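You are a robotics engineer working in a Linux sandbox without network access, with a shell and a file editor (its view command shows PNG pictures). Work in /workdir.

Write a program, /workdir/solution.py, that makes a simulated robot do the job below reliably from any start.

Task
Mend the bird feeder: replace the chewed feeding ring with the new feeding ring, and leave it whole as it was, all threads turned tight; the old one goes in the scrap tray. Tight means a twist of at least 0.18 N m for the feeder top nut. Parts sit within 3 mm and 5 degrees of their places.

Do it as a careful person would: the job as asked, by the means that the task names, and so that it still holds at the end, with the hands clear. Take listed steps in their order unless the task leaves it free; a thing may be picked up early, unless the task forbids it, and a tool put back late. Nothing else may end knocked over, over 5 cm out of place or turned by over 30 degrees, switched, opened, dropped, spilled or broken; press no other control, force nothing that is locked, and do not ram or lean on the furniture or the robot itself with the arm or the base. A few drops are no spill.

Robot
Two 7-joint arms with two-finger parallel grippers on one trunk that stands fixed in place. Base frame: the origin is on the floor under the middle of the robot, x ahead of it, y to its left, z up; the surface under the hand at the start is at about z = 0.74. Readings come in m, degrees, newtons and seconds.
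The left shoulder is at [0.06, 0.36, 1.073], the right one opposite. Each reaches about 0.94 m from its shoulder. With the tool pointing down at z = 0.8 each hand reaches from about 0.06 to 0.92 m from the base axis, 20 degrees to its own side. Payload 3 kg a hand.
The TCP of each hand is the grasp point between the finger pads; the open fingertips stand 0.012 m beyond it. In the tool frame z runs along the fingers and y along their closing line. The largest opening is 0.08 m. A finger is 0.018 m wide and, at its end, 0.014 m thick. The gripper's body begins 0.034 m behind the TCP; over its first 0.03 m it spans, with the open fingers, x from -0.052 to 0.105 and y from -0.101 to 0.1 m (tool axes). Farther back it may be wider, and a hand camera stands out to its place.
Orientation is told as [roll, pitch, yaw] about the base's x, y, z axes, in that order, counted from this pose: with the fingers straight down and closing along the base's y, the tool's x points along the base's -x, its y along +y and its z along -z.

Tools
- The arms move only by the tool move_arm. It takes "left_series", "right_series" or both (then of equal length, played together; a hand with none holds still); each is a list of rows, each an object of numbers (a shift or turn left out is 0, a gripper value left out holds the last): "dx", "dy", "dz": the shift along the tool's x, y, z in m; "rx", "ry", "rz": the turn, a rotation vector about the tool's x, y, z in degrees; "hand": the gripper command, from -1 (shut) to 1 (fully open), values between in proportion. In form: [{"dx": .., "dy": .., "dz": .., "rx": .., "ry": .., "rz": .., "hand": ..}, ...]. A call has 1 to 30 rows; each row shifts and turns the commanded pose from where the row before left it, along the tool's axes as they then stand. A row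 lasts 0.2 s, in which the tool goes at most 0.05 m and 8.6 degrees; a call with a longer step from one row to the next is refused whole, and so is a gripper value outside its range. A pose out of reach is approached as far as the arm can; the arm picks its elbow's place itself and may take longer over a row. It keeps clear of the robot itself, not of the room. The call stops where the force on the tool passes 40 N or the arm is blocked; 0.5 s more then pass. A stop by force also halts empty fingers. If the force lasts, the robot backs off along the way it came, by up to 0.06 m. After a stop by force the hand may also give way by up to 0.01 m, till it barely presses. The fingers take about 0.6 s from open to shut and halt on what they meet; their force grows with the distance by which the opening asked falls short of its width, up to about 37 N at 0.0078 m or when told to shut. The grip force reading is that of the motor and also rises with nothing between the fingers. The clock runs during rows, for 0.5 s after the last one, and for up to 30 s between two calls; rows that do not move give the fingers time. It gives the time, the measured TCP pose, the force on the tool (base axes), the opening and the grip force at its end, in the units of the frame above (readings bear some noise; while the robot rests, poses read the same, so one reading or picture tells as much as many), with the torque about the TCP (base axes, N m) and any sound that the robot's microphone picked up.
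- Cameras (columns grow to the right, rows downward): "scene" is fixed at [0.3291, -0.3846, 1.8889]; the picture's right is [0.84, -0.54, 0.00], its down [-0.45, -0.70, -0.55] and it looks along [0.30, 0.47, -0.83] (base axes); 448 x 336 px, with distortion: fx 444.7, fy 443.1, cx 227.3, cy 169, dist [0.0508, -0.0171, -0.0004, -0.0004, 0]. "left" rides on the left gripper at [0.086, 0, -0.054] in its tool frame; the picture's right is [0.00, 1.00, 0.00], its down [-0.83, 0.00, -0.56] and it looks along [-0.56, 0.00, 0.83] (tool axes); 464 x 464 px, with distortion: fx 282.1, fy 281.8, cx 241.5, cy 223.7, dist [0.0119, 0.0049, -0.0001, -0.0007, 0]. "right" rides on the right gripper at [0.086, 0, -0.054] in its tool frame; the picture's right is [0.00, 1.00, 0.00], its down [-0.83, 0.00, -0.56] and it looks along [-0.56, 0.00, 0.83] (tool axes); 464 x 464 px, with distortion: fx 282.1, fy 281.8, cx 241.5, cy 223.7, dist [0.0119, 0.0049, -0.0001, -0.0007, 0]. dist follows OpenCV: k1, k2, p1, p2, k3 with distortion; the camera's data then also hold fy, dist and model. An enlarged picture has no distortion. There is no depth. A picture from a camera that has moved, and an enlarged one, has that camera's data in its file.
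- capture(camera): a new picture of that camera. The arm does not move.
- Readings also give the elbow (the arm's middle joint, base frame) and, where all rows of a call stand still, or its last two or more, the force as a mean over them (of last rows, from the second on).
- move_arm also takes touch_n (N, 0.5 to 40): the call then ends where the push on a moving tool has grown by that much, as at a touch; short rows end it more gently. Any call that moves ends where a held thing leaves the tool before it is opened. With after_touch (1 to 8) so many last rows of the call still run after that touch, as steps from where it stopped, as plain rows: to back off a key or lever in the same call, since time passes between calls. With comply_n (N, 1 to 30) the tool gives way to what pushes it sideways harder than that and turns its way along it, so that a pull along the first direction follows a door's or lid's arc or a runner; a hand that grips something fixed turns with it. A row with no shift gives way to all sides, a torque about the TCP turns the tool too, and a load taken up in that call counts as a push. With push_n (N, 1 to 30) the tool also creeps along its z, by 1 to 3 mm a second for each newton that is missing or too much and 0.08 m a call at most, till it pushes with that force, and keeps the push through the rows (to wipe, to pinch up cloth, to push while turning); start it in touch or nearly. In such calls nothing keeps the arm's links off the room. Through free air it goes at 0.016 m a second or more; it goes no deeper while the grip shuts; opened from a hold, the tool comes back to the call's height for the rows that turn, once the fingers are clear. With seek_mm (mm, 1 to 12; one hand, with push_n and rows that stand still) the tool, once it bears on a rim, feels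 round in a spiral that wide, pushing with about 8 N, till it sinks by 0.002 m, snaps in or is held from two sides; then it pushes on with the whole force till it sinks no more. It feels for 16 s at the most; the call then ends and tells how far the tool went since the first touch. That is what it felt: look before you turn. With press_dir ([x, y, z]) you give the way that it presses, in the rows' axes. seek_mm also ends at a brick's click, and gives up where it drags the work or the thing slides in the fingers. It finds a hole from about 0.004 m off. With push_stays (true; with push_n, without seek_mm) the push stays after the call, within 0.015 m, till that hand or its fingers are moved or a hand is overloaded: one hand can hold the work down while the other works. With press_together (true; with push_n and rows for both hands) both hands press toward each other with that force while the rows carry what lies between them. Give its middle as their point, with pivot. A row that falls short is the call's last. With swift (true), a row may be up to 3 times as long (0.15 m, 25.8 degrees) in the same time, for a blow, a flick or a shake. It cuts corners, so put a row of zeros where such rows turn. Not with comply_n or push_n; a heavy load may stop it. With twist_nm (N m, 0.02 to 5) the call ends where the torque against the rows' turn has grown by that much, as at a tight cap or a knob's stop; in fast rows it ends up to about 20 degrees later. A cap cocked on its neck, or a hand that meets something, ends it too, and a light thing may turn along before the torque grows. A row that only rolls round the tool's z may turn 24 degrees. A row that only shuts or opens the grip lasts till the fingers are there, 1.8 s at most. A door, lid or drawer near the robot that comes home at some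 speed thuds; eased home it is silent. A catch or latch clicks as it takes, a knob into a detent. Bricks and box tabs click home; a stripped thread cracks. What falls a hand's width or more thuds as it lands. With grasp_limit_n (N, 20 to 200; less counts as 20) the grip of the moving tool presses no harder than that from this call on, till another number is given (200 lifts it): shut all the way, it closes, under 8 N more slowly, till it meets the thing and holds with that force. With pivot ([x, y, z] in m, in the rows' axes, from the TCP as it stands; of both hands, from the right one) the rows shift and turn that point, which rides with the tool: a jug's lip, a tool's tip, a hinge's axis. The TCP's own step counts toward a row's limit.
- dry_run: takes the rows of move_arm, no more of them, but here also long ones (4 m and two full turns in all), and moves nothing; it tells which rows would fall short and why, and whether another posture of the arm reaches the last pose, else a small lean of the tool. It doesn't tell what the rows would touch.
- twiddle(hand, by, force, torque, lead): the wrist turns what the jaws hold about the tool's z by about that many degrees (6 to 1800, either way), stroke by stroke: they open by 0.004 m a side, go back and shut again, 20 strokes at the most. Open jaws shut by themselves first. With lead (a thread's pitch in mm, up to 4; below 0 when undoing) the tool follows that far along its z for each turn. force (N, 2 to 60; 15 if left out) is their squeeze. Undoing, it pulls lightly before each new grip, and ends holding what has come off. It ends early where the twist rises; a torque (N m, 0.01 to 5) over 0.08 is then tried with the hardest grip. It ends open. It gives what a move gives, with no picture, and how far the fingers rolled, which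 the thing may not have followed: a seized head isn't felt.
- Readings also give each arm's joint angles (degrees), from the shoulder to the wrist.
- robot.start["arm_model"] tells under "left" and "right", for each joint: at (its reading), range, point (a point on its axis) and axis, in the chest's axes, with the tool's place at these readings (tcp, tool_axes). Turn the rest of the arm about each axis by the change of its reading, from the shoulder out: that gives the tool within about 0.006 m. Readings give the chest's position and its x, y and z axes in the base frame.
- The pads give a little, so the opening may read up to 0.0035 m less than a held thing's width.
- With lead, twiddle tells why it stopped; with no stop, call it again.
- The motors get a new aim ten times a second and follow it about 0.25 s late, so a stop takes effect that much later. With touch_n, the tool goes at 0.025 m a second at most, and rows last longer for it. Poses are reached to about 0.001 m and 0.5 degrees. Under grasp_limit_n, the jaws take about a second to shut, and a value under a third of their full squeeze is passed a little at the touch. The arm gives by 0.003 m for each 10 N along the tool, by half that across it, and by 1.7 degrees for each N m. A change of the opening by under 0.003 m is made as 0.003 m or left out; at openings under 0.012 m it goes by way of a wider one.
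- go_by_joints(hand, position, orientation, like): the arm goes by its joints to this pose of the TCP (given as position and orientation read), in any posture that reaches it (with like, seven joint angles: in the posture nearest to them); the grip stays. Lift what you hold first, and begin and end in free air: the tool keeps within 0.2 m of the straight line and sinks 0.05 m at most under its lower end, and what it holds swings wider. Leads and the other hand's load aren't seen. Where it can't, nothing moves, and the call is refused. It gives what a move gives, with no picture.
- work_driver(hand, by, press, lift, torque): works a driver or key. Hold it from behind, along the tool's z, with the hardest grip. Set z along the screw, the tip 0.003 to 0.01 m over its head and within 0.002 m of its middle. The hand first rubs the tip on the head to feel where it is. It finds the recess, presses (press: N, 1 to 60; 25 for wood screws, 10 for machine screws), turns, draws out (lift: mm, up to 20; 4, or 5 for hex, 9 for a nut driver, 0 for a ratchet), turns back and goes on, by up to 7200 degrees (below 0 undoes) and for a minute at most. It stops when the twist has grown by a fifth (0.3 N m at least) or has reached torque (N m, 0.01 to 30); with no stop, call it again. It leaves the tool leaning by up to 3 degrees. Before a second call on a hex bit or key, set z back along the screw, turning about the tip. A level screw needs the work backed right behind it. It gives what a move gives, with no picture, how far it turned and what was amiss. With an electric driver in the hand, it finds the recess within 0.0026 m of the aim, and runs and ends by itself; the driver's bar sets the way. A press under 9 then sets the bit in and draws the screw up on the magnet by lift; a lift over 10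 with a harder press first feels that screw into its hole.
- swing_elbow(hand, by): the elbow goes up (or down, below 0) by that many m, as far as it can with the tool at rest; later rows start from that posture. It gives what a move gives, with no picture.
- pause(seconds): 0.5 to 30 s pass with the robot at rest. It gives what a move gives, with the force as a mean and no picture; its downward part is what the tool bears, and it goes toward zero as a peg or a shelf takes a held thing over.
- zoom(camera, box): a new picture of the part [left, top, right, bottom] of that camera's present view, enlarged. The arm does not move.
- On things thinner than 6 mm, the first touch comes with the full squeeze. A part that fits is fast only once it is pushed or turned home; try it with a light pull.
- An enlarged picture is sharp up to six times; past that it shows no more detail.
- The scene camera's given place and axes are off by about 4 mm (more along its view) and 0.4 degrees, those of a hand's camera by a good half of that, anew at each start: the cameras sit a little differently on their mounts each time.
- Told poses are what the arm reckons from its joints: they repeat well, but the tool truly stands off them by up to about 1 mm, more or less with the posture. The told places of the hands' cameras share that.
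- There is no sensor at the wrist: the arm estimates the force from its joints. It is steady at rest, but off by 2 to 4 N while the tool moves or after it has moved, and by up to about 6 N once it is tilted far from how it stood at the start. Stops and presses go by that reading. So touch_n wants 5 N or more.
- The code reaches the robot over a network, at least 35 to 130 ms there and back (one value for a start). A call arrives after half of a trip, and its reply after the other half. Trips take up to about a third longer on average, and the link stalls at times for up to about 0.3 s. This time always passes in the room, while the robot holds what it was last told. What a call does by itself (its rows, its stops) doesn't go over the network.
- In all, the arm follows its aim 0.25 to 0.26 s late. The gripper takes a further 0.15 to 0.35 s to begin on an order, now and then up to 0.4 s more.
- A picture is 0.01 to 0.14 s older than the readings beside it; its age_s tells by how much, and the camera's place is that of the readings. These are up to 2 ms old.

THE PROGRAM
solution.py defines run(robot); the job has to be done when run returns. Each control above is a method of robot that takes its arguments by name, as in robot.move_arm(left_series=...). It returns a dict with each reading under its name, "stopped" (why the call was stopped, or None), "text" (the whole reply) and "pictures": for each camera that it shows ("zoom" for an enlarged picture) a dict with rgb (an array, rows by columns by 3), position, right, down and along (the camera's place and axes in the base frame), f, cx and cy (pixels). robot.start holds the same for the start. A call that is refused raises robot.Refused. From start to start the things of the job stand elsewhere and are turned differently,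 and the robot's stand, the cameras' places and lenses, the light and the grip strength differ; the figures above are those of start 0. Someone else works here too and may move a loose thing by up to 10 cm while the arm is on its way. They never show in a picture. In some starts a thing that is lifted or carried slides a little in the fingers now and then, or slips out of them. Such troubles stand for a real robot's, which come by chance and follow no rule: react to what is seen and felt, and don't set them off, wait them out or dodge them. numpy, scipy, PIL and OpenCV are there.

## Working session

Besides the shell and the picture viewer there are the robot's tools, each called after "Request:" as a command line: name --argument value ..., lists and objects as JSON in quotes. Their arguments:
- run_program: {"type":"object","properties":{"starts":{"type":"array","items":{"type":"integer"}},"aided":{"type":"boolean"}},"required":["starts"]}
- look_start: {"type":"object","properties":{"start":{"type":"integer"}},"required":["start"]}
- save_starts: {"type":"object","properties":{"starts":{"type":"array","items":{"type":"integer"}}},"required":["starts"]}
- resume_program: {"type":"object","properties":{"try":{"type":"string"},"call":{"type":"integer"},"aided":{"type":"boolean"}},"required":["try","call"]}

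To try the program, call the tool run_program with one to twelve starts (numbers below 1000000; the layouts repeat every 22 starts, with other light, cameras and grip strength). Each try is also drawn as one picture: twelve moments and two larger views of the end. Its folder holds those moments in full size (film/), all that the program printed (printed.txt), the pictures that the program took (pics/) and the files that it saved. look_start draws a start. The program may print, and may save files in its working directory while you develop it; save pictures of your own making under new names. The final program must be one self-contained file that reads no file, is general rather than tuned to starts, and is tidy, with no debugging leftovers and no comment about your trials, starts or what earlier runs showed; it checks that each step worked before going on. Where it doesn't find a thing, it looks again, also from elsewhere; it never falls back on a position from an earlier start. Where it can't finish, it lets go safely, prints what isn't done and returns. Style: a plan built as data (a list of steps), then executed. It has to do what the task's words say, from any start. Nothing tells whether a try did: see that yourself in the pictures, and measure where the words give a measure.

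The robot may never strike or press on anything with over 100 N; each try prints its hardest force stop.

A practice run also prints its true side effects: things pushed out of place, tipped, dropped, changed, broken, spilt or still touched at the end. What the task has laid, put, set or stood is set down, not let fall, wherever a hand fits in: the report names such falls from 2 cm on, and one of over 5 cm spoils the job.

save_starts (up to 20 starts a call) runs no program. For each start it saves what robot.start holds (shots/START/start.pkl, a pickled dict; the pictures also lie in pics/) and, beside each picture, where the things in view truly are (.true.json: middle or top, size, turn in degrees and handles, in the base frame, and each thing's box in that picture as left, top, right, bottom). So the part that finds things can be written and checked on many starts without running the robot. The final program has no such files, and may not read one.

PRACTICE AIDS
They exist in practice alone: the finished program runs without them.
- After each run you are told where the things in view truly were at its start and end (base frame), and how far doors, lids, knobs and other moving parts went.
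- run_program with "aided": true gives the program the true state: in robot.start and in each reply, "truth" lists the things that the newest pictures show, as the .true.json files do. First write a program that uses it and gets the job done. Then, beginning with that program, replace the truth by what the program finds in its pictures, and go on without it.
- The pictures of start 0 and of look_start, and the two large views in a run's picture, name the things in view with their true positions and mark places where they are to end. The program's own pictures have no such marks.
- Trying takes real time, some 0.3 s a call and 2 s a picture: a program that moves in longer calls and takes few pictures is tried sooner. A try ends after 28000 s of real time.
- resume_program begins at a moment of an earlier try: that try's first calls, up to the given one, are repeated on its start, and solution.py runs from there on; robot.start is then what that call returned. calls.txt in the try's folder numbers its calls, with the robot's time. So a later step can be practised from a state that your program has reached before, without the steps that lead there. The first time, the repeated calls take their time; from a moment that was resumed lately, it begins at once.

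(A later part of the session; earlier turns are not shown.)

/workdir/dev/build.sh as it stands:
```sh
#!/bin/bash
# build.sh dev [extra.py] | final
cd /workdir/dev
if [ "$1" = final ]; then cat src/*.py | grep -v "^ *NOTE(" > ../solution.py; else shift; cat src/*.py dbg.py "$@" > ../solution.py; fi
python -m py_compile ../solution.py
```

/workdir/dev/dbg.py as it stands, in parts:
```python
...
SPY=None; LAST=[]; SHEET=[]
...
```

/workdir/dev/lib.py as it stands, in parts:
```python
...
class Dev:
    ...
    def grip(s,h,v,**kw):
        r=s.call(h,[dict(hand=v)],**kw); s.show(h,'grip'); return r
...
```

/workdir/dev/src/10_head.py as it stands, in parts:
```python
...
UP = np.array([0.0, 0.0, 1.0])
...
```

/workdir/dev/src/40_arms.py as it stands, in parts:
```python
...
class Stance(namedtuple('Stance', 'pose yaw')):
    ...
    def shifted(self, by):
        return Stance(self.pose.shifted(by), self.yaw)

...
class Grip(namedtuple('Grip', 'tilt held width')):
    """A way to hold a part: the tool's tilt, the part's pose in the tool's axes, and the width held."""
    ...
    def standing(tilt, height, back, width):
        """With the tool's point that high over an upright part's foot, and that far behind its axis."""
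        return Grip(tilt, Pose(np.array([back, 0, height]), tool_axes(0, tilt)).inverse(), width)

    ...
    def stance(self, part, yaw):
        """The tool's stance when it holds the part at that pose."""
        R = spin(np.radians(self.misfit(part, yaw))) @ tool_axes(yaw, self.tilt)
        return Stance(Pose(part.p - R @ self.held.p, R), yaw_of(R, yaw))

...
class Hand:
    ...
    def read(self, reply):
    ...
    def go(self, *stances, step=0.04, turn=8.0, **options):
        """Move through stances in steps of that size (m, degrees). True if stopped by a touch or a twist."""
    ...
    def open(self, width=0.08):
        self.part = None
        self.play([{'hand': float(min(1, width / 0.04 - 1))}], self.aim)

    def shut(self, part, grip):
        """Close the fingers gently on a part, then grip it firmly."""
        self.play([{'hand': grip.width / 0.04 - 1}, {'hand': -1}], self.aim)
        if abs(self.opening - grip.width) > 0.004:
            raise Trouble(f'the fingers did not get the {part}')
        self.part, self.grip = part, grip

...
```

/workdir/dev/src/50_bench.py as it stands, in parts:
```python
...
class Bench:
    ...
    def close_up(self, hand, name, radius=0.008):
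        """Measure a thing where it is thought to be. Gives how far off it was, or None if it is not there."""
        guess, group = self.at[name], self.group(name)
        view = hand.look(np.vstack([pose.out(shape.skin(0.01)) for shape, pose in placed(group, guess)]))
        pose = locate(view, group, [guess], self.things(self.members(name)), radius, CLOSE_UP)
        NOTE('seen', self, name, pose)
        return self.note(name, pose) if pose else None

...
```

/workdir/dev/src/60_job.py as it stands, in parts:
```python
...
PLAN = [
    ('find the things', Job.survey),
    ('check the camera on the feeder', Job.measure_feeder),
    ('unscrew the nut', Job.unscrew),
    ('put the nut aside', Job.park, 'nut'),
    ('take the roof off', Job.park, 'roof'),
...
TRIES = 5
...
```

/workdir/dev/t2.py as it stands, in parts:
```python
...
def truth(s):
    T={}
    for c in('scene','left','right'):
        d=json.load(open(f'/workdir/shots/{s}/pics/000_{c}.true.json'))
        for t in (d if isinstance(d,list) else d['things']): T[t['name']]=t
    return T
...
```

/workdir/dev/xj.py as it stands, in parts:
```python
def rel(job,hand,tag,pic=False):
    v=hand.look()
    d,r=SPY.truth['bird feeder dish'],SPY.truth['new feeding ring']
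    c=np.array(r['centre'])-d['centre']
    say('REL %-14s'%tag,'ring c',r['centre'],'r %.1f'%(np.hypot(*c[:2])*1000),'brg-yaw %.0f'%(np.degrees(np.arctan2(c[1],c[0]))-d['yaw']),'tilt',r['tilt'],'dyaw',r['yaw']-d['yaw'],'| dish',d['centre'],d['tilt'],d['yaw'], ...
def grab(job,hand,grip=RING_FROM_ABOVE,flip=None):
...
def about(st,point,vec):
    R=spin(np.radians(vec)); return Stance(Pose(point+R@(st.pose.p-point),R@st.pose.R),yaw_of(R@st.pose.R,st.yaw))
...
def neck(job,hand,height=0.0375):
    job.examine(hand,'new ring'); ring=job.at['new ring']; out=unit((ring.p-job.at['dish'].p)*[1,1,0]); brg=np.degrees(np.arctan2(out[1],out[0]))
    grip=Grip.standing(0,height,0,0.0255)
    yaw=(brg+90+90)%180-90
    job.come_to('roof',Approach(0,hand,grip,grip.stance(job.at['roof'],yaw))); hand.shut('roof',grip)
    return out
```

View /workdir/dev/m.png

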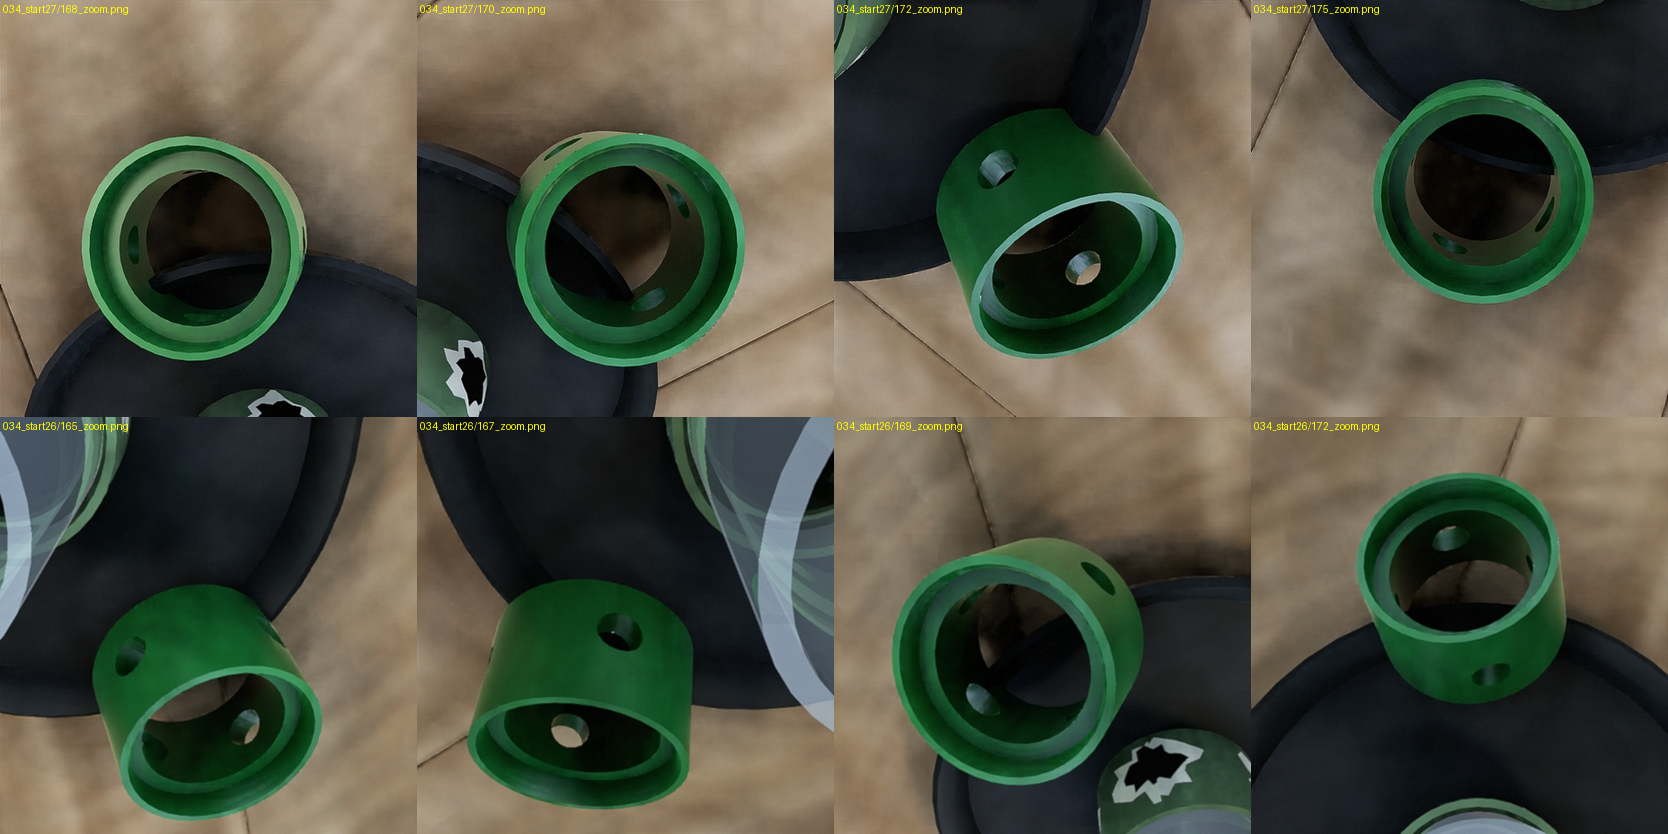

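```bash
cd /workdir/runs; for t in 025_start5 026_start5 027_start5 028_start5 029_start5 030_start4 031_start14 032_start4 033_start14; do echo == $t; grep "REL" $t/log.txt | sed 's/  */ /g; s/ring c \[[^]]*\]//' | cut -c1-190 | head -22; done
```

```text
== 025_start5
[145 246s] REL gripped  r 93.5 brg-yaw 204 tilt 23 dyaw 11.0 | dish [0.592, 0.269, 0.823] 1 -108.0 | F [-3. 2.5 0.3] T [-0.19 -0.31 -0.42] w 0.0562
[147 248s] REL pulled  r 95.2 brg-yaw 204 tilt 22 dyaw 11.0 | dish [0.596, 0.271, 0.824] 3 -105.0 | F [-2.2 0.7 -8.8] T [-0.26 -0.65 -0.45] w 0.0562
[149 278s] REL waited  r 93.1 brg-yaw 204 tilt 23 dyaw 11.0 | dish [0.608, 0.274, 0.822] 1 -99.0 | F [-0.3 1.1 1.2] T [ 0.08 -0.48 0.06] w 0.0554
[151 309s] REL waited  r 94.1 brg-yaw 204 tilt 24 dyaw 11.0 | dish [0.608, 0.274, 0.822] 1 -99.0 | F [-0.3 0.3 0.5] T [-0.23 -0.59 -0.1 ] w 0.0554
[155 316s] REL twist 5  r 93.6 brg-yaw 205 tilt 24 dyaw 11.0 | dish [0.605, 0.275, 0.822] 1 -101.0 | F [0.5 2.2 5.2] T [ 0.17 -0.39 0.21] w 0.0554
[159 325s] REL twist 10  r 93.4 brg-yaw 204 tilt 24 dyaw 11.0 | dish [0.603, 0.275, 0.822] 1 -101.0 | F [-1.1 1.8 7.1] T [ 0.22 -0.47 -0.11] w 0.0554
[161 327s] REL in 10  r 93.2 brg-yaw 204 tilt 24 dyaw 11.0 | dish [0.603, 0.271, 0.822] 1 -102.0 | F [-1.1 2.8 -0.7] T [-0.07 -0.73 0.04] w 0.0554
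[163 330s] REL out 10  r 93.9 brg-yaw 205 tilt 25 dyaw 11.0 | dish [0.605, 0.275, 0.822] 1 -101.0 | F [-1.6 -1. 6.3] T [ 0.05 -0.89 -0.39] w 0.0558
[166 335s] REL in 20  r 93.2 brg-yaw 204 tilt 24 dyaw 11.0 | dish [0.605, 0.259, 0.822] 1 -102.0 | F [-2.6 2.7 -4.9] T [-0.01 -0.6 -0.13] w 0.0554
[168 340s] REL out 20  r 94.6 brg-yaw 204 tilt 26 dyaw 10.0 | dish [0.606, 0.266, 0.822] 1 -101.0 | F [-2.3 2.9 0. ] T [ 0.03 -0.69 -0.36] w 0.0554
[171 344s] REL back  r 93.9 brg-yaw 204 tilt 25 dyaw 10.0 | dish [0.605, 0.259, 0.822] 1 -102.0 | F [-1.6 2.2 8.4] T [-0.12 -0.45 -0.08] w 0.0558
[173 346s] REL open  r 93.7 brg-yaw 204 tilt 25 dyaw 11.0 | dish [0.604, 0.258, 0.822] 1 -103.0 | F [-0.2 1.8 0.7] T [ 0.02 -0.21 -0.06] w 0.08
== 026_start5
== 027_start5
[146 251s] REL gripped  r 94.5 brg-yaw 204 tilt 23 dyaw 11.0 | dish [0.592, 0.269, 0.823] 1 -108.0 | F [-1.3 1.9 0.5] T [-0.29 -0.36 0.01] w 0.0554
[152 267s] REL held down  r 93.5 brg-yaw 204 tilt 22 dyaw 12.0 | dish [0.593, 0.268, 0.822] 1 -108.0 | F [-1.3 1.9 0.5] T [-0.29 -0.36 0.01] w 0.0554
[154 268s] REL twist 5  r 92.5 brg-yaw 204 tilt 22 dyaw 12.0 | dish [0.593, 0.268, 0.822] 1 -108.0 | F [ 2.4 4.1 -3.5] T [ 0.12 -0.78 0.29] w 0.0558
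[156 269s] REL twist -5  r 93.6 brg-yaw 205 tilt 22 dyaw 12.0 | dish [0.593, 0.268, 0.822] 1 -108.0 | F [ 0.2 -2.6 -7.9] T [-0.06 -1.11 -0.13] w 0.0546
[158 271s] REL twist 10  r 94.3 brg-yaw 204 tilt 21 dyaw 11.0 | dish [0.594, 0.266, 0.824] 2 -109.0 | F [ 4.6 1.3 -10.2] T [ 0.37 -0.8 0.63] w 0.0554
[160 274s] REL twist -10  r 96.2 brg-yaw 203 tilt 23 dyaw 10.0 | dish [0.574, 0.259, 0.825] 3 -117.0 | F [ 5. 10.4 -13.4] T [ 0.02 -0.39 0.33] w 0.0534
== 028_start5
[47 86s] REL gripped  r 93.1 brg-yaw 204 tilt 20 dyaw 11.0 | dish [0.591, 0.269, 0.823] 2 -111.0 | F [-1.3 -0.9 0.2] T [-0.05 -0.16 -0.02] w 0.0257
[49 88s] REL tip 0  r 93.1 brg-yaw 204 tilt 19 dyaw 11.0 | dish [0.593, 0.27, 0.823] 1 -112.0 | F [-3.2 1.7 24.2] T [ 0. -0.21 -0.17] w 0.0257
[51 90s] REL tip 3  r 93.0 brg-yaw 204 tilt 21 dyaw 10.0 | dish [0.593, 0.274, 0.823] 1 -112.0 | F [-2.4 -3.6 23.1] T [ 0.19 -0.23 0.01] w 0.0261
[53 93s] REL tip 6  r 92.1 brg-yaw 203 tilt 22 dyaw 10.0 | dish [0.593, 0.284, 0.822] 1 -111.0 | F [-1.7 -4.1 24.9] T [ 1.22 -0.01 0.08] w 0.0261
[55 95s] REL tip 9  r 92.1 brg-yaw 203 tilt 21 dyaw 11.0 | dish [0.593, 0.29, 0.822] 1 -110.0 | F [-3. -8.2 26.4] T [ 1.6 -0.08 0.23] w 0.0269
[57 98s] REL tip 12  r 92.1 brg-yaw 204 tilt 20 dyaw 13.0 | dish [0.593, 0.298, 0.821] 0 -111.0 | F [-2.3 -5.5 23.5] T [ 1.82 -0.41 0.05] w 0.0273
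[59 100s] REL tip 15  r 91.1 brg-yaw 204 tilt 20 dyaw 13.0 | dish [0.593, 0.303, 0.821] 0 -111.0 | F [-0.6 -9.9 29.1] T [1.94 0.03 0. ] w 0.0281
[61 103s] REL tip 8  r 92.1 brg-yaw 204 tilt 21 dyaw 12.0 | dish [0.593, 0.294, 0.821] 0 -111.0 | F [-0.2 7.8 19.7] T [ 0.87 -0.18 0.12] w 0.0265
[63 105s] REL tip 0  r 93.1 brg-yaw 204 tilt 24 dyaw 11.0 | dish [0.594, 0.275, 0.822] 1 -111.0 | F [ 1.2 12.4 19.7] T [-0.66 -0.13 0.01] w 0.0257
== 029_start5
[47 86s] REL gripped  r 93.2 brg-yaw 205 tilt 20 dyaw 11.0 | dish [0.591, 0.269, 0.823] 2 -111.0 | F [-1.4 0.2 -2.5] T [-0.01 -0.27 0.14] w 0.0257
[49 88s] REL tip 10  r 85.1 brg-yaw 204 tilt 27 dyaw 10.0 | dish [0.591, 0.288, 0.837] 6 -111.0 | F [ -0.7 0.9 -12.9] T [ 0.84 -0.28 0.03] w 0.0257
[51 91s] REL tip 20  r 68.2 brg-yaw 206 tilt 40 dyaw 9.0 | dish [0.59, 0.305, 0.861] 18 -112.0 | F [ -1.3 2.7 -19.3] T [ 0.36 -0.22 0.04] w 0.0257
[53 92s] REL tip 30  r 56.4 brg-yaw 210 tilt 47 dyaw 9.0 | dish [0.589, 0.327, 0.869] 27 -113.0 | F [ -0.3 1.3 -18.2] T [ 0.86 -0.17 -0.16] w 0.0261
[55 94s] REL press 0  r 55.4 brg-yaw 210 tilt 47 dyaw 11.0 | dish [0.589, 0.328, 0.867] 27 -113.0 | F [ 0.7 0.9 -14.2] T [ 0.9 -0.04 -0.08] w 0.0261
[57 95s] REL press 1  r 55.4 brg-yaw 210 tilt 47 dyaw 11.0 | dish [0.589, 0.328, 0.866] 26 -113.0 | F [ 1. -1. -5.1] T [ 0.93 0.12 -0.15] w 0.0261
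[59 97s] REL press 2  r 56.4 brg-yaw 210 tilt 47 dyaw 11.0 | dish [0.589, 0.328, 0.866] 26 -113.0 | F [ 1.1 -1.7 2.2] T [ 1. 0.18 -0.14] w 0.0261
[61 98s] REL press 3  r 57.1 brg-yaw 212 tilt 48 dyaw 9.0 | dish [0.589, 0.328, 0.865] 26 -111.0 | F [-2.1 -3.7 7.1] T [1.23 0.34 0.04] w 0.0261
[63 100s] REL press 4  r 59.2 brg-yaw 212 tilt 48 dyaw 8.0 | dish [0.589, 0.328, 0.865] 26 -110.0 | F [-1. -5. 14.5] T [1.31 0.52 0.01] w 0.0261
[65 101s] REL press 5  r 59.7 brg-yaw 213 tilt 48 dyaw 9.0 | dish [0.59, 0.328, 0.864] 25 -109.0 | F [-1. -5.8 20.3] T [1.64 0.38 0.03] w 0.0261
[67 103s] REL press 6  r 59.9 brg-yaw 214 tilt 48 dyaw 9.0 | dish [0.591, 0.329, 0.864] 25 -109.0 | F [ 1.1 -6.1 24.2] T [ 1.57 0.47 -0.03] w 0.0261
[69 104s] REL press 7  r 60.2 brg-yaw 213 tilt 47 dyaw 9.0 | dish [0.592, 0.329, 0.863] 25 -108.0 | F [ 1.2 -6. 32.7] T [ 1.63 0.57 -0.02] w 0.0261
[71 105s] REL back 30  r 60.9 brg-yaw 212 tilt 47 dyaw 8.0 | dish [0.589, 0.329, 0.864] 25 -108.0 | F [ 2.6 -2.1 20. ] T [ 1.46 -0.06 -0.16] w 0.0261
[73 107s] REL back 20  r 75.7 brg-yaw 210 tilt 37 dyaw 10.0 | dish [0.587, 0.31, 0.849] 14 -108.0 | F [1.8 2.8 2.7] T [ 2.05 -0.18 -0.29] w 0.0261
[75 110s] REL back 10  r 85.7 brg-yaw 208 tilt 28 dyaw 11.0 | dish [0.587, 0.284, 0.836] 6 -107.0 | F [-0.8 0. -5. ] T [1.33 0.21 0.01] w 0.0261
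[77 112s] REL back 0  r 94.2 brg-yaw 206 tilt 21 dyaw 10.0 | dish [0.59, 0.268, 0.823] 1 -107.0 | F [ 0. 1.8 -16.3] T [-0.01 -0.13 -0.04] w 0.0257
[79 114s] REL open  r 94.2 brg-yaw 206 tilt 21 dyaw 10.0 | dish [0.59, 0.268, 0.822] 1 -107.0 | F [-1. 0.8 -0.8] T [-0.13 -0.2 0.04] w 0.08
== 030_start4
[47 86s] REL gripped  r 71.5 brg-yaw 99 tilt 22 dyaw 51.0 | dish [0.62, 0.287, 0.821] 0 -169.0 | F [-0.8 2.3 0.3] T [-0.05 0.26 0.08] w 0.0251
[49 88s] REL tip 10  r 69.9 brg-yaw 97 tilt 31 dyaw 63.0 | dish [0.626, 0.272, 0.831] 9 -168.0 | F [-0.2 0.4 -8.6] T [-0.28 0.3 0.08] w 0.025
[51 90s] REL tip 20  r 63.3 brg-yaw 98 tilt 42 dyaw 78.0 | dish [0.633, 0.254, 0.849] 20 -167.0 | F [ 1.1 -0.9 -17. ] T [-0.74 0.03 0.11] w 0.025
[53 93s] REL tip 30  r 53.5 brg-yaw 97 tilt 49 dyaw 76.0 | dish [0.639, 0.235, 0.855] 27 -166.0 | F [ 2.5 -1.3 -14.5] T [-0.95 0.2 0.14] w 0.0251
[55 94s] REL press 0  r 55.0 brg-yaw 97 tilt 48 dyaw 75.0 | dish [0.639, 0.233, 0.853] 26 -168.0 | F [ 3.2 -1.3 -8.7] T [-1.24 0.08 0.08] w 0.0252
[57 96s] REL press 1  r 57.3 brg-yaw 96 tilt 47 dyaw 75.0 | dish [0.64, 0.232, 0.851] 25 -170.0 | F [ 4.3 -0.4 -1.4] T [-1.76 -0.02 0.28] w 0.0252
[59 98s] REL press 2  r 59.4 brg-yaw 96 tilt 46 dyaw 75.0 | dish [0.643, 0.23, 0.849] 24 -173.0 | F [ 4.7 -2.7 2.4] T [-1.82 -0.37 0.28] w 0.0252
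[62 100s] REL back 30  r 55.1 brg-yaw 95 tilt 50 dyaw 73.0 | dish [0.641, 0.236, 0.855] 28 -173.0 | F [ 2.5 -1.1 -17.6] T [-0.81 0.16 0.06] w 0.0251
[64 103s] REL back 20  r 66.9 brg-yaw 97 tilt 42 dyaw 77.0 | dish [0.632, 0.255, 0.848] 19 -173.0 | F [ 1.9 -0.2 -17.3] T [-0.62 0.08 0.14] w 0.0251
[66 105s] REL back 10  r 77.2 brg-yaw 99 tilt 33 dyaw 80.0 | dish [0.626, 0.274, 0.836] 10 -172.0 | F [ 1.4 0.4 -19.1] T [-0.24 0.17 0.11] w 0.0245
[68 107s] REL back 0  r 86.7 brg-yaw 99 tilt 27 dyaw 85.0 | dish [0.62, 0.289, 0.822] 1 -172.0 | F [ 0. -1.2 -16.6] T [ 0.09 0.04 -0.03] w 0.0245
[70 109s] REL open  r 87.6 brg-yaw 99 tilt 26 dyaw 87.0 | dish [0.622, 0.29, 0.821] 0 -172.0 | F [ 1.6 -1.7 0.6] T [ 0.12 0.28 -0.02] w 0.0795
== 031_start14
[47 83s] REL gripped  r 94.3 brg-yaw 173 tilt 19 dyaw 5.0 | dish [0.644, 0.381, 0.823] 1 -79.0 | F [-2.6 -1. -0.7] T [ 0.23 -0.12 -0.06] w 0.0273
[49 85s] REL tip 10  r 87.1 brg-yaw 172 tilt 25 dyaw 1.0 | dish [0.643, 0.401, 0.839] 5 -79.0 | F [ -0.9 -0.7 -21.5] T [ 0.32 -0.05 0.08] w 0.0273
[51 87s] REL tip 20  r 75.1 brg-yaw 171 tilt 34 dyaw 0.0 | dish [0.642, 0.421, 0.854] 14 -78.0 | F [ -1.1 -0.4 -20.5] T [ 0.58 -0.05 -0.01] w 0.0273
[53 90s] REL tip 30  r 65.1 brg-yaw 170 tilt 41 dyaw 0.0 | dish [0.641, 0.445, 0.863] 21 -77.0 | F [ -2.1 -2.4 -20.9] T [ 0.92 -0.08 0.07] w 0.0276
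[55 92s] REL press 0  r 65.0 brg-yaw 169 tilt 41 dyaw 0.0 | dish [0.64, 0.445, 0.858] 21 -77.0 | F [ -1.9 -2.3 -18.4] T [ 1.02 -0.12 0.24] w 0.0276
[57 93s] REL press 1  r 71.0 brg-yaw 170 tilt 38 dyaw 0.0 | dish [0.641, 0.447, 0.853] 17 -78.0 | F [-1.8 -2.7 -4. ] T [1.47 0.01 0.08] w 0.0279
[59 95s] REL press 2  r 75.1 brg-yaw 169 tilt 35 dyaw -1.0 | dish [0.641, 0.451, 0.849] 14 -77.0 | F [-1.4 -1.1 -1.6] T [ 2.02 -0.07 0.04] w 0.0288
[61 97s] REL press 3  r 78.0 brg-yaw 168 tilt 32 dyaw -1.0 | dish [0.641, 0.454, 0.845] 12 -77.0 | F [-1.8 -1.6 2. ] T [ 2.22 -0.05 0.05] w 0.0295
[63 98s] REL press 4  r 82.0 brg-yaw 168 tilt 30 dyaw -2.0 | dish [0.641, 0.455, 0.841] 10 -77.0 | F [-2.3 -1.7 3.6] T [2.38 0.11 0.18] w 0.0304
[65 100s] REL press 5  r 84.0 brg-yaw 168 tilt 28 dyaw -2.0 | dish [0.641, 0.457, 0.837] 8 -77.0 | F [-1.9 -1.8 4.8] T [ 2.54 -0.04 0.16] w 0.0313
[67 102s] REL press 6  r 87.0 brg-yaw 168 tilt 26 dyaw -3.0 | dish [0.642, 0.459, 0.833] 6 -77.0 | F [-1.3 -2.1 5.6] T [2.86 0.04 0.17] w 0.0319
[69 104s] REL press 7  r 90.1 brg-yaw 167 tilt 22 dyaw 1.0 | dish [0.641, 0.465, 0.826] 3 -80.0 | F [-1.4 -1.9 5.1] T [3.14 0.22 0.37] w 0.0335
[71 105s] REL press 8  r 91.7 brg-yaw 167 tilt 21 dyaw 1.0 | dish [0.641, 0.467, 0.823] 2 -84.0 | F [0.9 0. 9.3] T [ 2.79 -0.07 0.06] w 0.0341
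[73 107s] REL press 9  r 93.8 brg-yaw 168 tilt 20 dyaw 1.0 | dish [0.64, 0.466, 0.821] 0 -85.0 | F [-0.4 -0.4 20.1] T [1.57 0.08 0.09] w 0.0338
== 032_start4
== 033_start14
```

```bash
cd /workdir/runs; sed -n '/^def exp/,$p' 029_start5/solution.py | cut -c1-220 | grep -v "^S=" | head -40; sed -n '/^def exp/,$p' 034_start27/solution.py | cut -c1-220 | head -40; head -40 034_start27/calls.txt | tail -14
```

```text
def exp(job):
    global VERBOSE
    hand=job.hands[0]; out=neck(job,hand); VERBOSE=True
    rel(job,hand,'gripped')
    tan=np.cross(UP,out); s0=hand.aim; c=job.at['new ring'].p*[1,1,0]+out*0.0265+UP*job.level
    for deg in (10,20,30):
        hand.go(*[about(s0,c,tan*a) for a in (deg-5,deg)],turn=3,step=0.01); rel(job,hand,'tip %d'%deg)
    for k in range(10):
        if hand.go(hand.aim.shifted(-UP*0.003),step=0.001,touch_n=30): break
        rel(job,hand,'press %d'%k)
        if hand.force[2]>30: break
    for deg in (30,20,10,0):
        hand.go(about(s0,c,tan*deg),turn=3,step=0.01,touch_n=30); rel(job,hand,'back %d'%deg)
    hand.open(); rel(job,hand,'open')
PLAN[:]=[('exp',exp)]; TRIES=1
27 52.7 s move_arm
28 52.8 s zoom
29 56.2 s move_arm
30 56.4 s zoom
31 62.9 s move_arm
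32 63.0 s zoom
33 64.4 s move_arm
34 64.5 s zoom
35 65.8 s move_arm
36 68.0 s move_arm
37 69.7 s move_arm
38 72.3 s move_arm
39 72.5 s zoom
40 73.8 s move_arm
```

```bash
cd /workdir/dev; cat > xa.py <<'E'
def exp(job):
    hand=job.hands[0]; out=neck(job,hand)
    rel(job,hand,'gripped')
    tan=np.cross(UP,out); s0=hand.aim; c=job.at['new ring'].p*[1,1,0]+out*0.0265+UP*job.level
    for deg in (8,16):
        hand.go(*[about(s0,c,tan*a) for a in (deg-4,deg)],turn=3,step=0.01); rel(job,hand,'tip %d'%deg)
    for rep in range(10):
        for k in range(12):
            if hand.force[2]>20: break
            if hand.go(hand.aim.shifted(-UP*0.002),step=0.001,touch_n=30): break
        rel(job,hand,'pressed %d'%k)
        hand.read(job.robot.pause(seconds=20)); rel(job,hand,'waited')
        if SPY.truth['bird feeder dish']['tilt']<1: break
PLAN[:]=[('exp',exp)]; TRIES=1
E
python mkres.py 034_start27 'unscrew' && ./build.sh dev res.py xj.py xa.py; grep -n "STEP unscrew" ../runs/034_start27/log.txt; sed -n 28,36p ../runs/034_start27/calls.txt
```

```text
resume 034_start27 call 30 unscrew the nut
7:[30 56s] STEP unscrew the nut cpu 21
28 52.8 s zoom
29 56.2 s move_arm
30 56.4 s zoom
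31 62.9 s move_arm
32 63.0 s zoom
33 64.4 s move_arm
34 64.5 s zoom
35 65.8 s move_arm
36 68.0 s move_arm
```

Request:
resume_program --try "034_start27" --call 30 --aided true

```text
start 27: the program ran to its end; ended at 163 s after 47 calls; force stops 0; side effects: feeder roof is still touched; feeder nut is still touched; picture: runs/047_start27/film.png
truly, at the start (base frame, m): bird feeder dish middle [0.591, 0.268, 0.823], turned -111.0 degrees; new feeding ring middle [0.586, 0.361, 0.766], turned -100.0 degrees; seed tube middle [0.591, 0.269, 0.818], turned -110.0 degrees; feeder roof middle [0.591, 0.268, 0.87], turned -110.0 degrees; feeder top nut middle [0.591, 0.266, 0.904], turned -111.0 degrees; chewed feeding ring middle [0.59, 0.27, 0.768], turned -110.0 degrees; feeder scrap top [0.65, -0.18, 0.744], turned -90.0 degrees
truly, at the end (base frame, m): bird feeder dish middle [0.591, 0.311, 0.821], turned -110.0 degrees; new feeding ring middle [0.578, 0.416, 0.768], turned -97.0 degrees; seed tube middle [0.591, 0.311, 0.816], turned -110.0 degrees; feeder roof middle [0.591, 0.31, 0.868], turned -109.0 degrees; feeder top nut middle [0.591, 0.311, 0.902], turned -110.0 degrees; chewed feeding ring middle [0.591, 0.311, 0.766], turned -110.0 degrees; feeder scrap top [0.65, -0.18, 0.744], turned -90.0 degrees; bird feeder leaflet middle [0.862, 0.041, 0.873], turned -85.0 degrees
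[77] The feeder is mended and the chewed ring is in the scrap tray.
```

```bash
cd /workdir/runs; grep "REL" 047_start27/log.txt | sed 's/  */ /g' | cut -c1-220
```

```text
[48 93s] REL gripped ring c [0.585, 0.362, 0.766] r 92.2 brg-yaw 205 tilt 20 dyaw 11.0 | dish [0.591, 0.27, 0.823] 2 -111.0 | F [-0.9 -0.7 0.8] T [0.21 0.04 0.09] w 0.0257
[50 95s] REL tip 8 ring c [0.586, 0.374, 0.768] r 88.1 brg-yaw 203 tilt 25 dyaw 10.0 | dish [0.591, 0.286, 0.832] 3 -110.0 | F [ -0.1 -1.4 -15.8] T [ 0.56 0. -0.1 ] w 0.026
[52 97s] REL tip 16 ring c [0.584, 0.375, 0.775] r 77.2 brg-yaw 205 tilt 34 dyaw 10.0 | dish [0.59, 0.298, 0.852] 12 -111.0 | F [ 1.2 -1. -19. ] T [ 0.7 0.22 -0.2 ] w 0.026
[65 112s] REL pressed 11 ring c [0.576, 0.405, 0.767] r 94.6 brg-yaw 207 tilt 22 dyaw 10.0 | dish [0.587, 0.311, 0.824] 2 -110.0 | F [-0.8 -2.8 -1.9] T [1.8 0.12 0.17] w 0.0291
[67 133s] REL waited ring c [0.577, 0.405, 0.767] r 95.8 brg-yaw 207 tilt 22 dyaw 9.0 | dish [0.589, 0.31, 0.822] 1 -110.0 | F [-1.3 -1. -7.2] T [ 1.38 -0.21 0.09] w 0.0291
[75 142s] REL pressed 7 ring c [0.582, 0.406, 0.767] r 95.4 brg-yaw 205 tilt 22 dyaw 9.0 | dish [0.591, 0.311, 0.821] 0 -110.0 | F [-5.3 -2.3 22.6] T [ 1.43 0.05 -0.03] w 0.0295
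[77 162s] REL waited ring c [0.578, 0.416, 0.768] r 105.8 brg-yaw 207 tilt 25 dyaw 13.0 | dish [0.591, 0.311, 0.821] 0 -110.0 | F [-4.3 -2.4 22.3] T [1.44 0.08 0.02] w 0.0295
```

```bash
cd /workdir/dev; cat > xa.py <<'E'
def exp(job):
    hand=job.hands[0]; name='new ring'; grip=Grip.standing(0,0.024,0,0.0555)
    out=grab(job,hand,grip); rel(job,hand,'gripped'); yaw=hand.aim.yaw
    for rep in range(8):
        s0=hand.aim; slack=hand.force[2]
        hand.go(s0.shifted(UP*0.012),step=0.003); rel(job,hand,'pulled')
        for k in range(3):
            hand.read(job.robot.pause(seconds=10)); rel(job,hand,'waited')
        hand.go(hand.aim.shifted(UP*0.005),step=0.003); rel(job,hand,'more')
        if SPY.truth['bird feeder dish']['tilt']<1 and hand.force[2]>-4:
            hand.go(hand.aim.shifted(UP*0.015),step=0.003); rel(job,hand,'free?'); return
        hand.go(s0,step=0.002,touch_n=12); hand.open(); rel(job,hand,'open')
        hand.go(hand.aim.standoff,step=0.015); job.close_up(hand,name,0.02)
        hand.go(grip.stance(job.at[name],yaw),step=0.01,touch_n=9); hand.shut(name,grip); rel(job,hand,'gripped')
PLAN[:]=[('exp',exp)]; TRIES=1
E
python mkres.py 034_start27 'new ring ready' && ./build.sh dev res.py xj.py xa.py
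```

```text
resume 034_start27 call 129 get the new ring ready
```

Request:
resume_program --try "034_start27" --call 129 --aided true

```text
start 27: the program ran to its end; ended at 476 s after 99 calls; force stops 0; side effects: feeder ring is still touched; picture: runs/048_start27/film.png
truly, at the start (base frame, m): bird feeder dish middle [0.591, 0.268, 0.823], turned -111.0 degrees; new feeding ring middle [0.586, 0.361, 0.766], turned -100.0 degrees; seed tube middle [0.591, 0.269, 0.818], turned -110.0 degrees; feeder roof middle [0.591, 0.268, 0.87], turned -110.0 degrees; feeder top nut middle [0.591, 0.266, 0.904], turned -111.0 degrees; chewed feeding ring middle [0.59, 0.27, 0.768], turned -110.0 degrees; feeder scrap top [0.65, -0.18, 0.744], turned -90.0 degrees
truly, at the end (base frame, m): bird feeder dish middle [0.618, 0.254, 0.821], turned -98.0 degrees; new feeding ring middle [0.591, 0.351, 0.801], turned -89.0 degrees; seed tube middle [0.619, 0.254, 0.816], turned -101.0 degrees; tube collar middle [0.441, 0.37, 0.749], turned -110.0 degrees; feeder roof middle [0.5, 0.07, 0.762], turned -110.0 degrees; feeder top nut middle [0.441, 0.269, 0.752], turned 35.0 degrees; chewed feeding ring middle [0.618, 0.254, 0.766], turned -101.0 degrees; feeder scrap top [0.65, -0.18, 0.744], turned -90.0 degrees; bird feeder leaflet middle [0.862, 0.041, 0.873], turned -85.0 degrees
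[228] The feeder is mended and the chewed ring is in the scrap tray.
```

```bash
cd /workdir/runs; grep "REL\|Trou\|Error" 048_start27/log.txt | sed 's/  */ /g' | cut -c1-220
```

```text
[144 253s] REL gripped ring c [0.583, 0.362, 0.767] r 94.3 brg-yaw 204 tilt 23 dyaw 11.0 | dish [0.591, 0.268, 0.822] 1 -109.0 | F [ 0.6 -3.8 2.7] T [ 0.47 0.09 -0.06] w 0.0564
[146 255s] REL pulled ring c [0.584, 0.36, 0.775] r 95.8 brg-yaw 204 tilt 20 dyaw 11.0 | dish [0.596, 0.265, 0.826] 4 -107.0 | F [-1. -4. -8.3] T [ 0.28 0.01 -0.48] w 0.0561
[148 266s] REL waited ring c [0.585, 0.362, 0.773] r 95.3 brg-yaw 205 tilt 22 dyaw 12.0 | dish [0.61, 0.27, 0.825] 4 -100.0 | F [-0.5 -2.9 -7.4] T [ 0.53 -0.35 0.16] w 0.0552
[150 276s] REL waited ring c [0.586, 0.359, 0.767] r 94.4 brg-yaw 204 tilt 24 dyaw 11.0 | dish [0.611, 0.268, 0.822] 1 -99.0 | F [-1.3 -1.6 3.6] T [ 0.2 -0.14 0.13] w 0.0552
[152 287s] REL waited ring c [0.586, 0.359, 0.768] r 94.4 brg-yaw 204 tilt 24 dyaw 11.0 | dish [0.611, 0.268, 0.822] 1 -99.0 | F [ 2.2 -2.2 0.8] T [ 0.24 0.05 -0.08] w 0.0552
[154 288s] REL more ring c [0.587, 0.359, 0.769] r 94.1 brg-yaw 204 tilt 24 dyaw 11.0 | dish [0.611, 0.268, 0.823] 2 -99.0 | F [ 0.1 -2. -7.4] T [ 0.29 -0.17 -0.15] w 0.0552
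[157 292s] REL open ring c [0.586, 0.357, 0.768] r 93.4 brg-yaw 205 tilt 24 dyaw 11.0 | dish [0.611, 0.267, 0.822] 1 -99.0 | F [-0.6 -3.2 0.7] T [ 0.49 -0.07 0.08] w 0.08
[162 299s] REL gripped ring c [0.586, 0.357, 0.767] r 94.4 brg-yaw 204 tilt 24 dyaw 11.0 | dish [0.611, 0.266, 0.822] 1 -99.0 | F [ 0.7 -3. 0.3] T [ 0.41 -0.57 0.19] w 0.0552
[164 301s] REL pulled ring c [0.586, 0.356, 0.775] r 95.5 brg-yaw 207 tilt 22 dyaw 12.0 | dish [0.615, 0.265, 0.826] 4 -99.0 | F [ 1.9 -4.2 -9.5] T [ 0.43 -0.29 0.23] w 0.0549
[166 312s] REL waited ring c [0.588, 0.355, 0.77] r 94.0 brg-yaw 205 tilt 24 dyaw 11.0 | dish [0.615, 0.265, 0.824] 2 -98.0 | F [ 0.2 -3. -6.3] T [ 0.24 -0.2 -0.36] w 0.0555
[168 322s] REL waited ring c [0.589, 0.354, 0.768] r 94.0 brg-yaw 205 tilt 25 dyaw 11.0 | dish [0.616, 0.264, 0.822] 1 -98.0 | F [ 0.3 -6.2 1.1] T [ 0.25 0. -0.78] w 0.0552
[170 333s] REL waited ring c [0.589, 0.354, 0.768] r 94.0 brg-yaw 205 tilt 25 dyaw 11.0 | dish [0.616, 0.264, 0.822] 1 -98.0 | F [-1.3 -4.4 3.2] T [ 0.27 -0.3 -0.32] w 0.0552
[172 334s] REL more ring c [0.589, 0.353, 0.769] r 94.0 brg-yaw 205 tilt 25 dyaw 11.0 | dish [0.616, 0.263, 0.823] 2 -98.0 | F [-0.4 -4. -7.1] T [ 0.26 -0.12 -0.32] w 0.0552
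[175 338s] REL open ring c [0.588, 0.353, 0.768] r 93.6 brg-yaw 205 tilt 26 dyaw 11.0 | dish [0.617, 0.264, 0.822] 1 -97.0 | F [ 0.9 -2.4 0.1] T [0.3 0.08 0.03] w 0.08
[180 346s] REL gripped ring c [0.588, 0.351, 0.768] r 92.7 brg-yaw 205 tilt 24 dyaw 12.0 | dish [0.614, 0.262, 0.822] 1 -99.0 | F [ 2.1 -2.1 2.2] T [ 0.38 -0.33 0.11] w 0.0558
[182 347s] REL pulled ring c [0.588, 0.35, 0.775] r 95.5 brg-yaw 207 tilt 23 dyaw 12.0 | dish [0.617, 0.259, 0.827] 4 -99.0 | F [ 0.6 -3.7 -4.9] T [ 0.22 -0.39 -0.39] w 0.0552
[184 358s] REL waited ring c [0.59, 0.347, 0.769] r 94.6 brg-yaw 205 tilt 25 dyaw 11.0 | dish [0.616, 0.256, 0.823] 2 -99.0 | F [ 1.1 -2.6 -6.6] T [ 0.29 -0.27 -0.15] w 0.0552
[186 369s] REL waited ring c [0.591, 0.343, 0.768] r 94.3 brg-yaw 204 tilt 26 dyaw 10.0 | dish [0.619, 0.253, 0.822] 1 -97.0 | F [-0.1 -1.8 3.7] T [ 0.07 0.01 -0.56] w 0.0552
[188 380s] REL waited ring c [0.591, 0.342, 0.768] r 95.2 brg-yaw 205 tilt 25 dyaw 12.0 | dish [0.619, 0.251, 0.821] 0 -98.0 | F [ 2.1 -4.4 1.7] T [ 0.08 0.5 -0.1 ] w 0.0546
[190 381s] REL more ring c [0.592, 0.34, 0.771] r 93.0 brg-yaw 204 tilt 24 dyaw 5.0 | dish [0.619, 0.251, 0.821] 1 -97.0 | F [ 0.2 -4. -7.9] T [ 0.26 0.28 -0.27] w 0.0549
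[193 384s] REL open ring c [0.592, 0.341, 0.769] r 93.0 brg-yaw 205 tilt 27 dyaw 6.0 | dish [0.619, 0.252, 0.821] 0 -98.0 | F [ 1.4 -1.5 0.2] T [ 0.09 0.22 -0.06] w 0.08
[198 392s] REL gripped ring c [0.592, 0.341, 0.769] r 93.0 brg-yaw 205 tilt 28 dyaw 6.0 | dish [0.619, 0.252, 0.821] 0 -98.0 | F [-0.5 -2. -0.1] T [ 0.13 -0.11 0.05] w 0.057
[200 393s] REL pulled ring c [0.593, 0.341, 0.779] r 96.5 brg-yaw 205 tilt 24 dyaw 7.0 | dish [0.622, 0.249, 0.826] 4 -98.0 | F [ 2. -3.7 -7.1] T [ 0.32 -0.18 -0.11] w 0.0561
[202 404s] REL waited ring c [0.593, 0.341, 0.779] r 95.9 brg-yaw 204 tilt 23 dyaw 7.0 | dish [0.62, 0.249, 0.825] 3 -98.0 | F [ 2.3 -4.3 -8. ] T [ 0.35 0.02 -0.11] w 0.0558
[204 415s] REL waited ring c [0.593, 0.341, 0.778] r 94.9 brg-yaw 205 tilt 21 dyaw 7.0 | dish [0.62, 0.25, 0.824] 3 -98.0 | F [ 1.1 -2.6 -7.4] T [ 0.38 0.04 -0.09] w 0.0558
[206 426s] REL waited ring c [0.593, 0.341, 0.778] r 94.0 brg-yaw 205 tilt 20 dyaw 7.0 | dish [0.62, 0.251, 0.824] 2 -98.0 | F [ 1.3 -2.9 -7.4] T [ 0.39 -0.04 -0.05] w 0.0558
[208 427s] REL more ring c [0.593, 0.341, 0.783] r 96.5 brg-yaw 205 tilt 20 dyaw 7.0 | dish [0.622, 0.249, 0.826] 4 -98.0 | F [ 2.8 -4.1 -9.1] T [ 0.16 -0.03 -0.15] w 0.0558
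[211 431s] REL open ring c [0.592, 0.35, 0.77] r 99.5 brg-yaw 203 tilt 30 dyaw 8.0 | dish [0.618, 0.254, 0.821] 0 -98.0 | F [-0.3 -2.9 1.7] T [0.39 0.04 0.16] w 0.0797
[216 439s] REL gripped ring c [0.591, 0.35, 0.769] r 99.7 brg-yaw 204 tilt 30 dyaw 8.0 | dish [0.618, 0.254, 0.821] 0 -98.0 | F [ 1.5 -3.5 1.9] T [0.47 0.2 0.18] w 0.0552
[218 440s] REL pulled ring c [0.591, 0.35, 0.781] r 99.7 brg-yaw 204 tilt 30 dyaw 8.0 | dish [0.618, 0.254, 0.821] 0 -98.0 | F [ 1.8 -3.8 0. ] T [ 0.43 0.2 -0.1 ] w 0.0552
[220 451s] REL waited ring c [0.591, 0.35, 0.781] r 99.7 brg-yaw 204 tilt 29 dyaw 8.0 | dish [0.618, 0.254, 0.821] 0 -98.0 | F [ 1.7 -3.9 -0.1] T [ 0.44 0.2 -0.11] w 0.0552
[222 462s] REL waited ring c [0.591, 0.35, 0.781] r 99.7 brg-yaw 204 tilt 29 dyaw 9.0 | dish [0.618, 0.254, 0.821] 0 -98.0 | F [ 1.7 -3.9 -0.2] T [ 0.44 0.19 -0.11] w 0.0549
[224 473s] REL waited ring c [0.591, 0.35, 0.781] r 99.7 brg-yaw 204 tilt 29 dyaw 9.0 | dish [0.618, 0.254, 0.821] 0 -98.0 | F [ 1.7 -3.8 -0.2] T [ 0.43 0.2 -0.1 ] w 0.0549
[226 474s] REL more ring c [0.591, 0.351, 0.786] r 100.7 brg-yaw 204 tilt 29 dyaw 9.0 | dish [0.618, 0.254, 0.821] 0 -98.0 | F [ 1.6 -4.1 -1.1] T [ 0.34 0.2 -0.04] w 0.0549
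[228 476s] REL free? ring c [0.591, 0.351, 0.801] r 100.7 brg-yaw 204 tilt 29 dyaw 9.0 | dish [0.618, 0.254, 0.821] 0 -98.0 | F [ 1.3 -2.4 0.2] T [ 0.27 0.17 -0.26] w 0.0549
```

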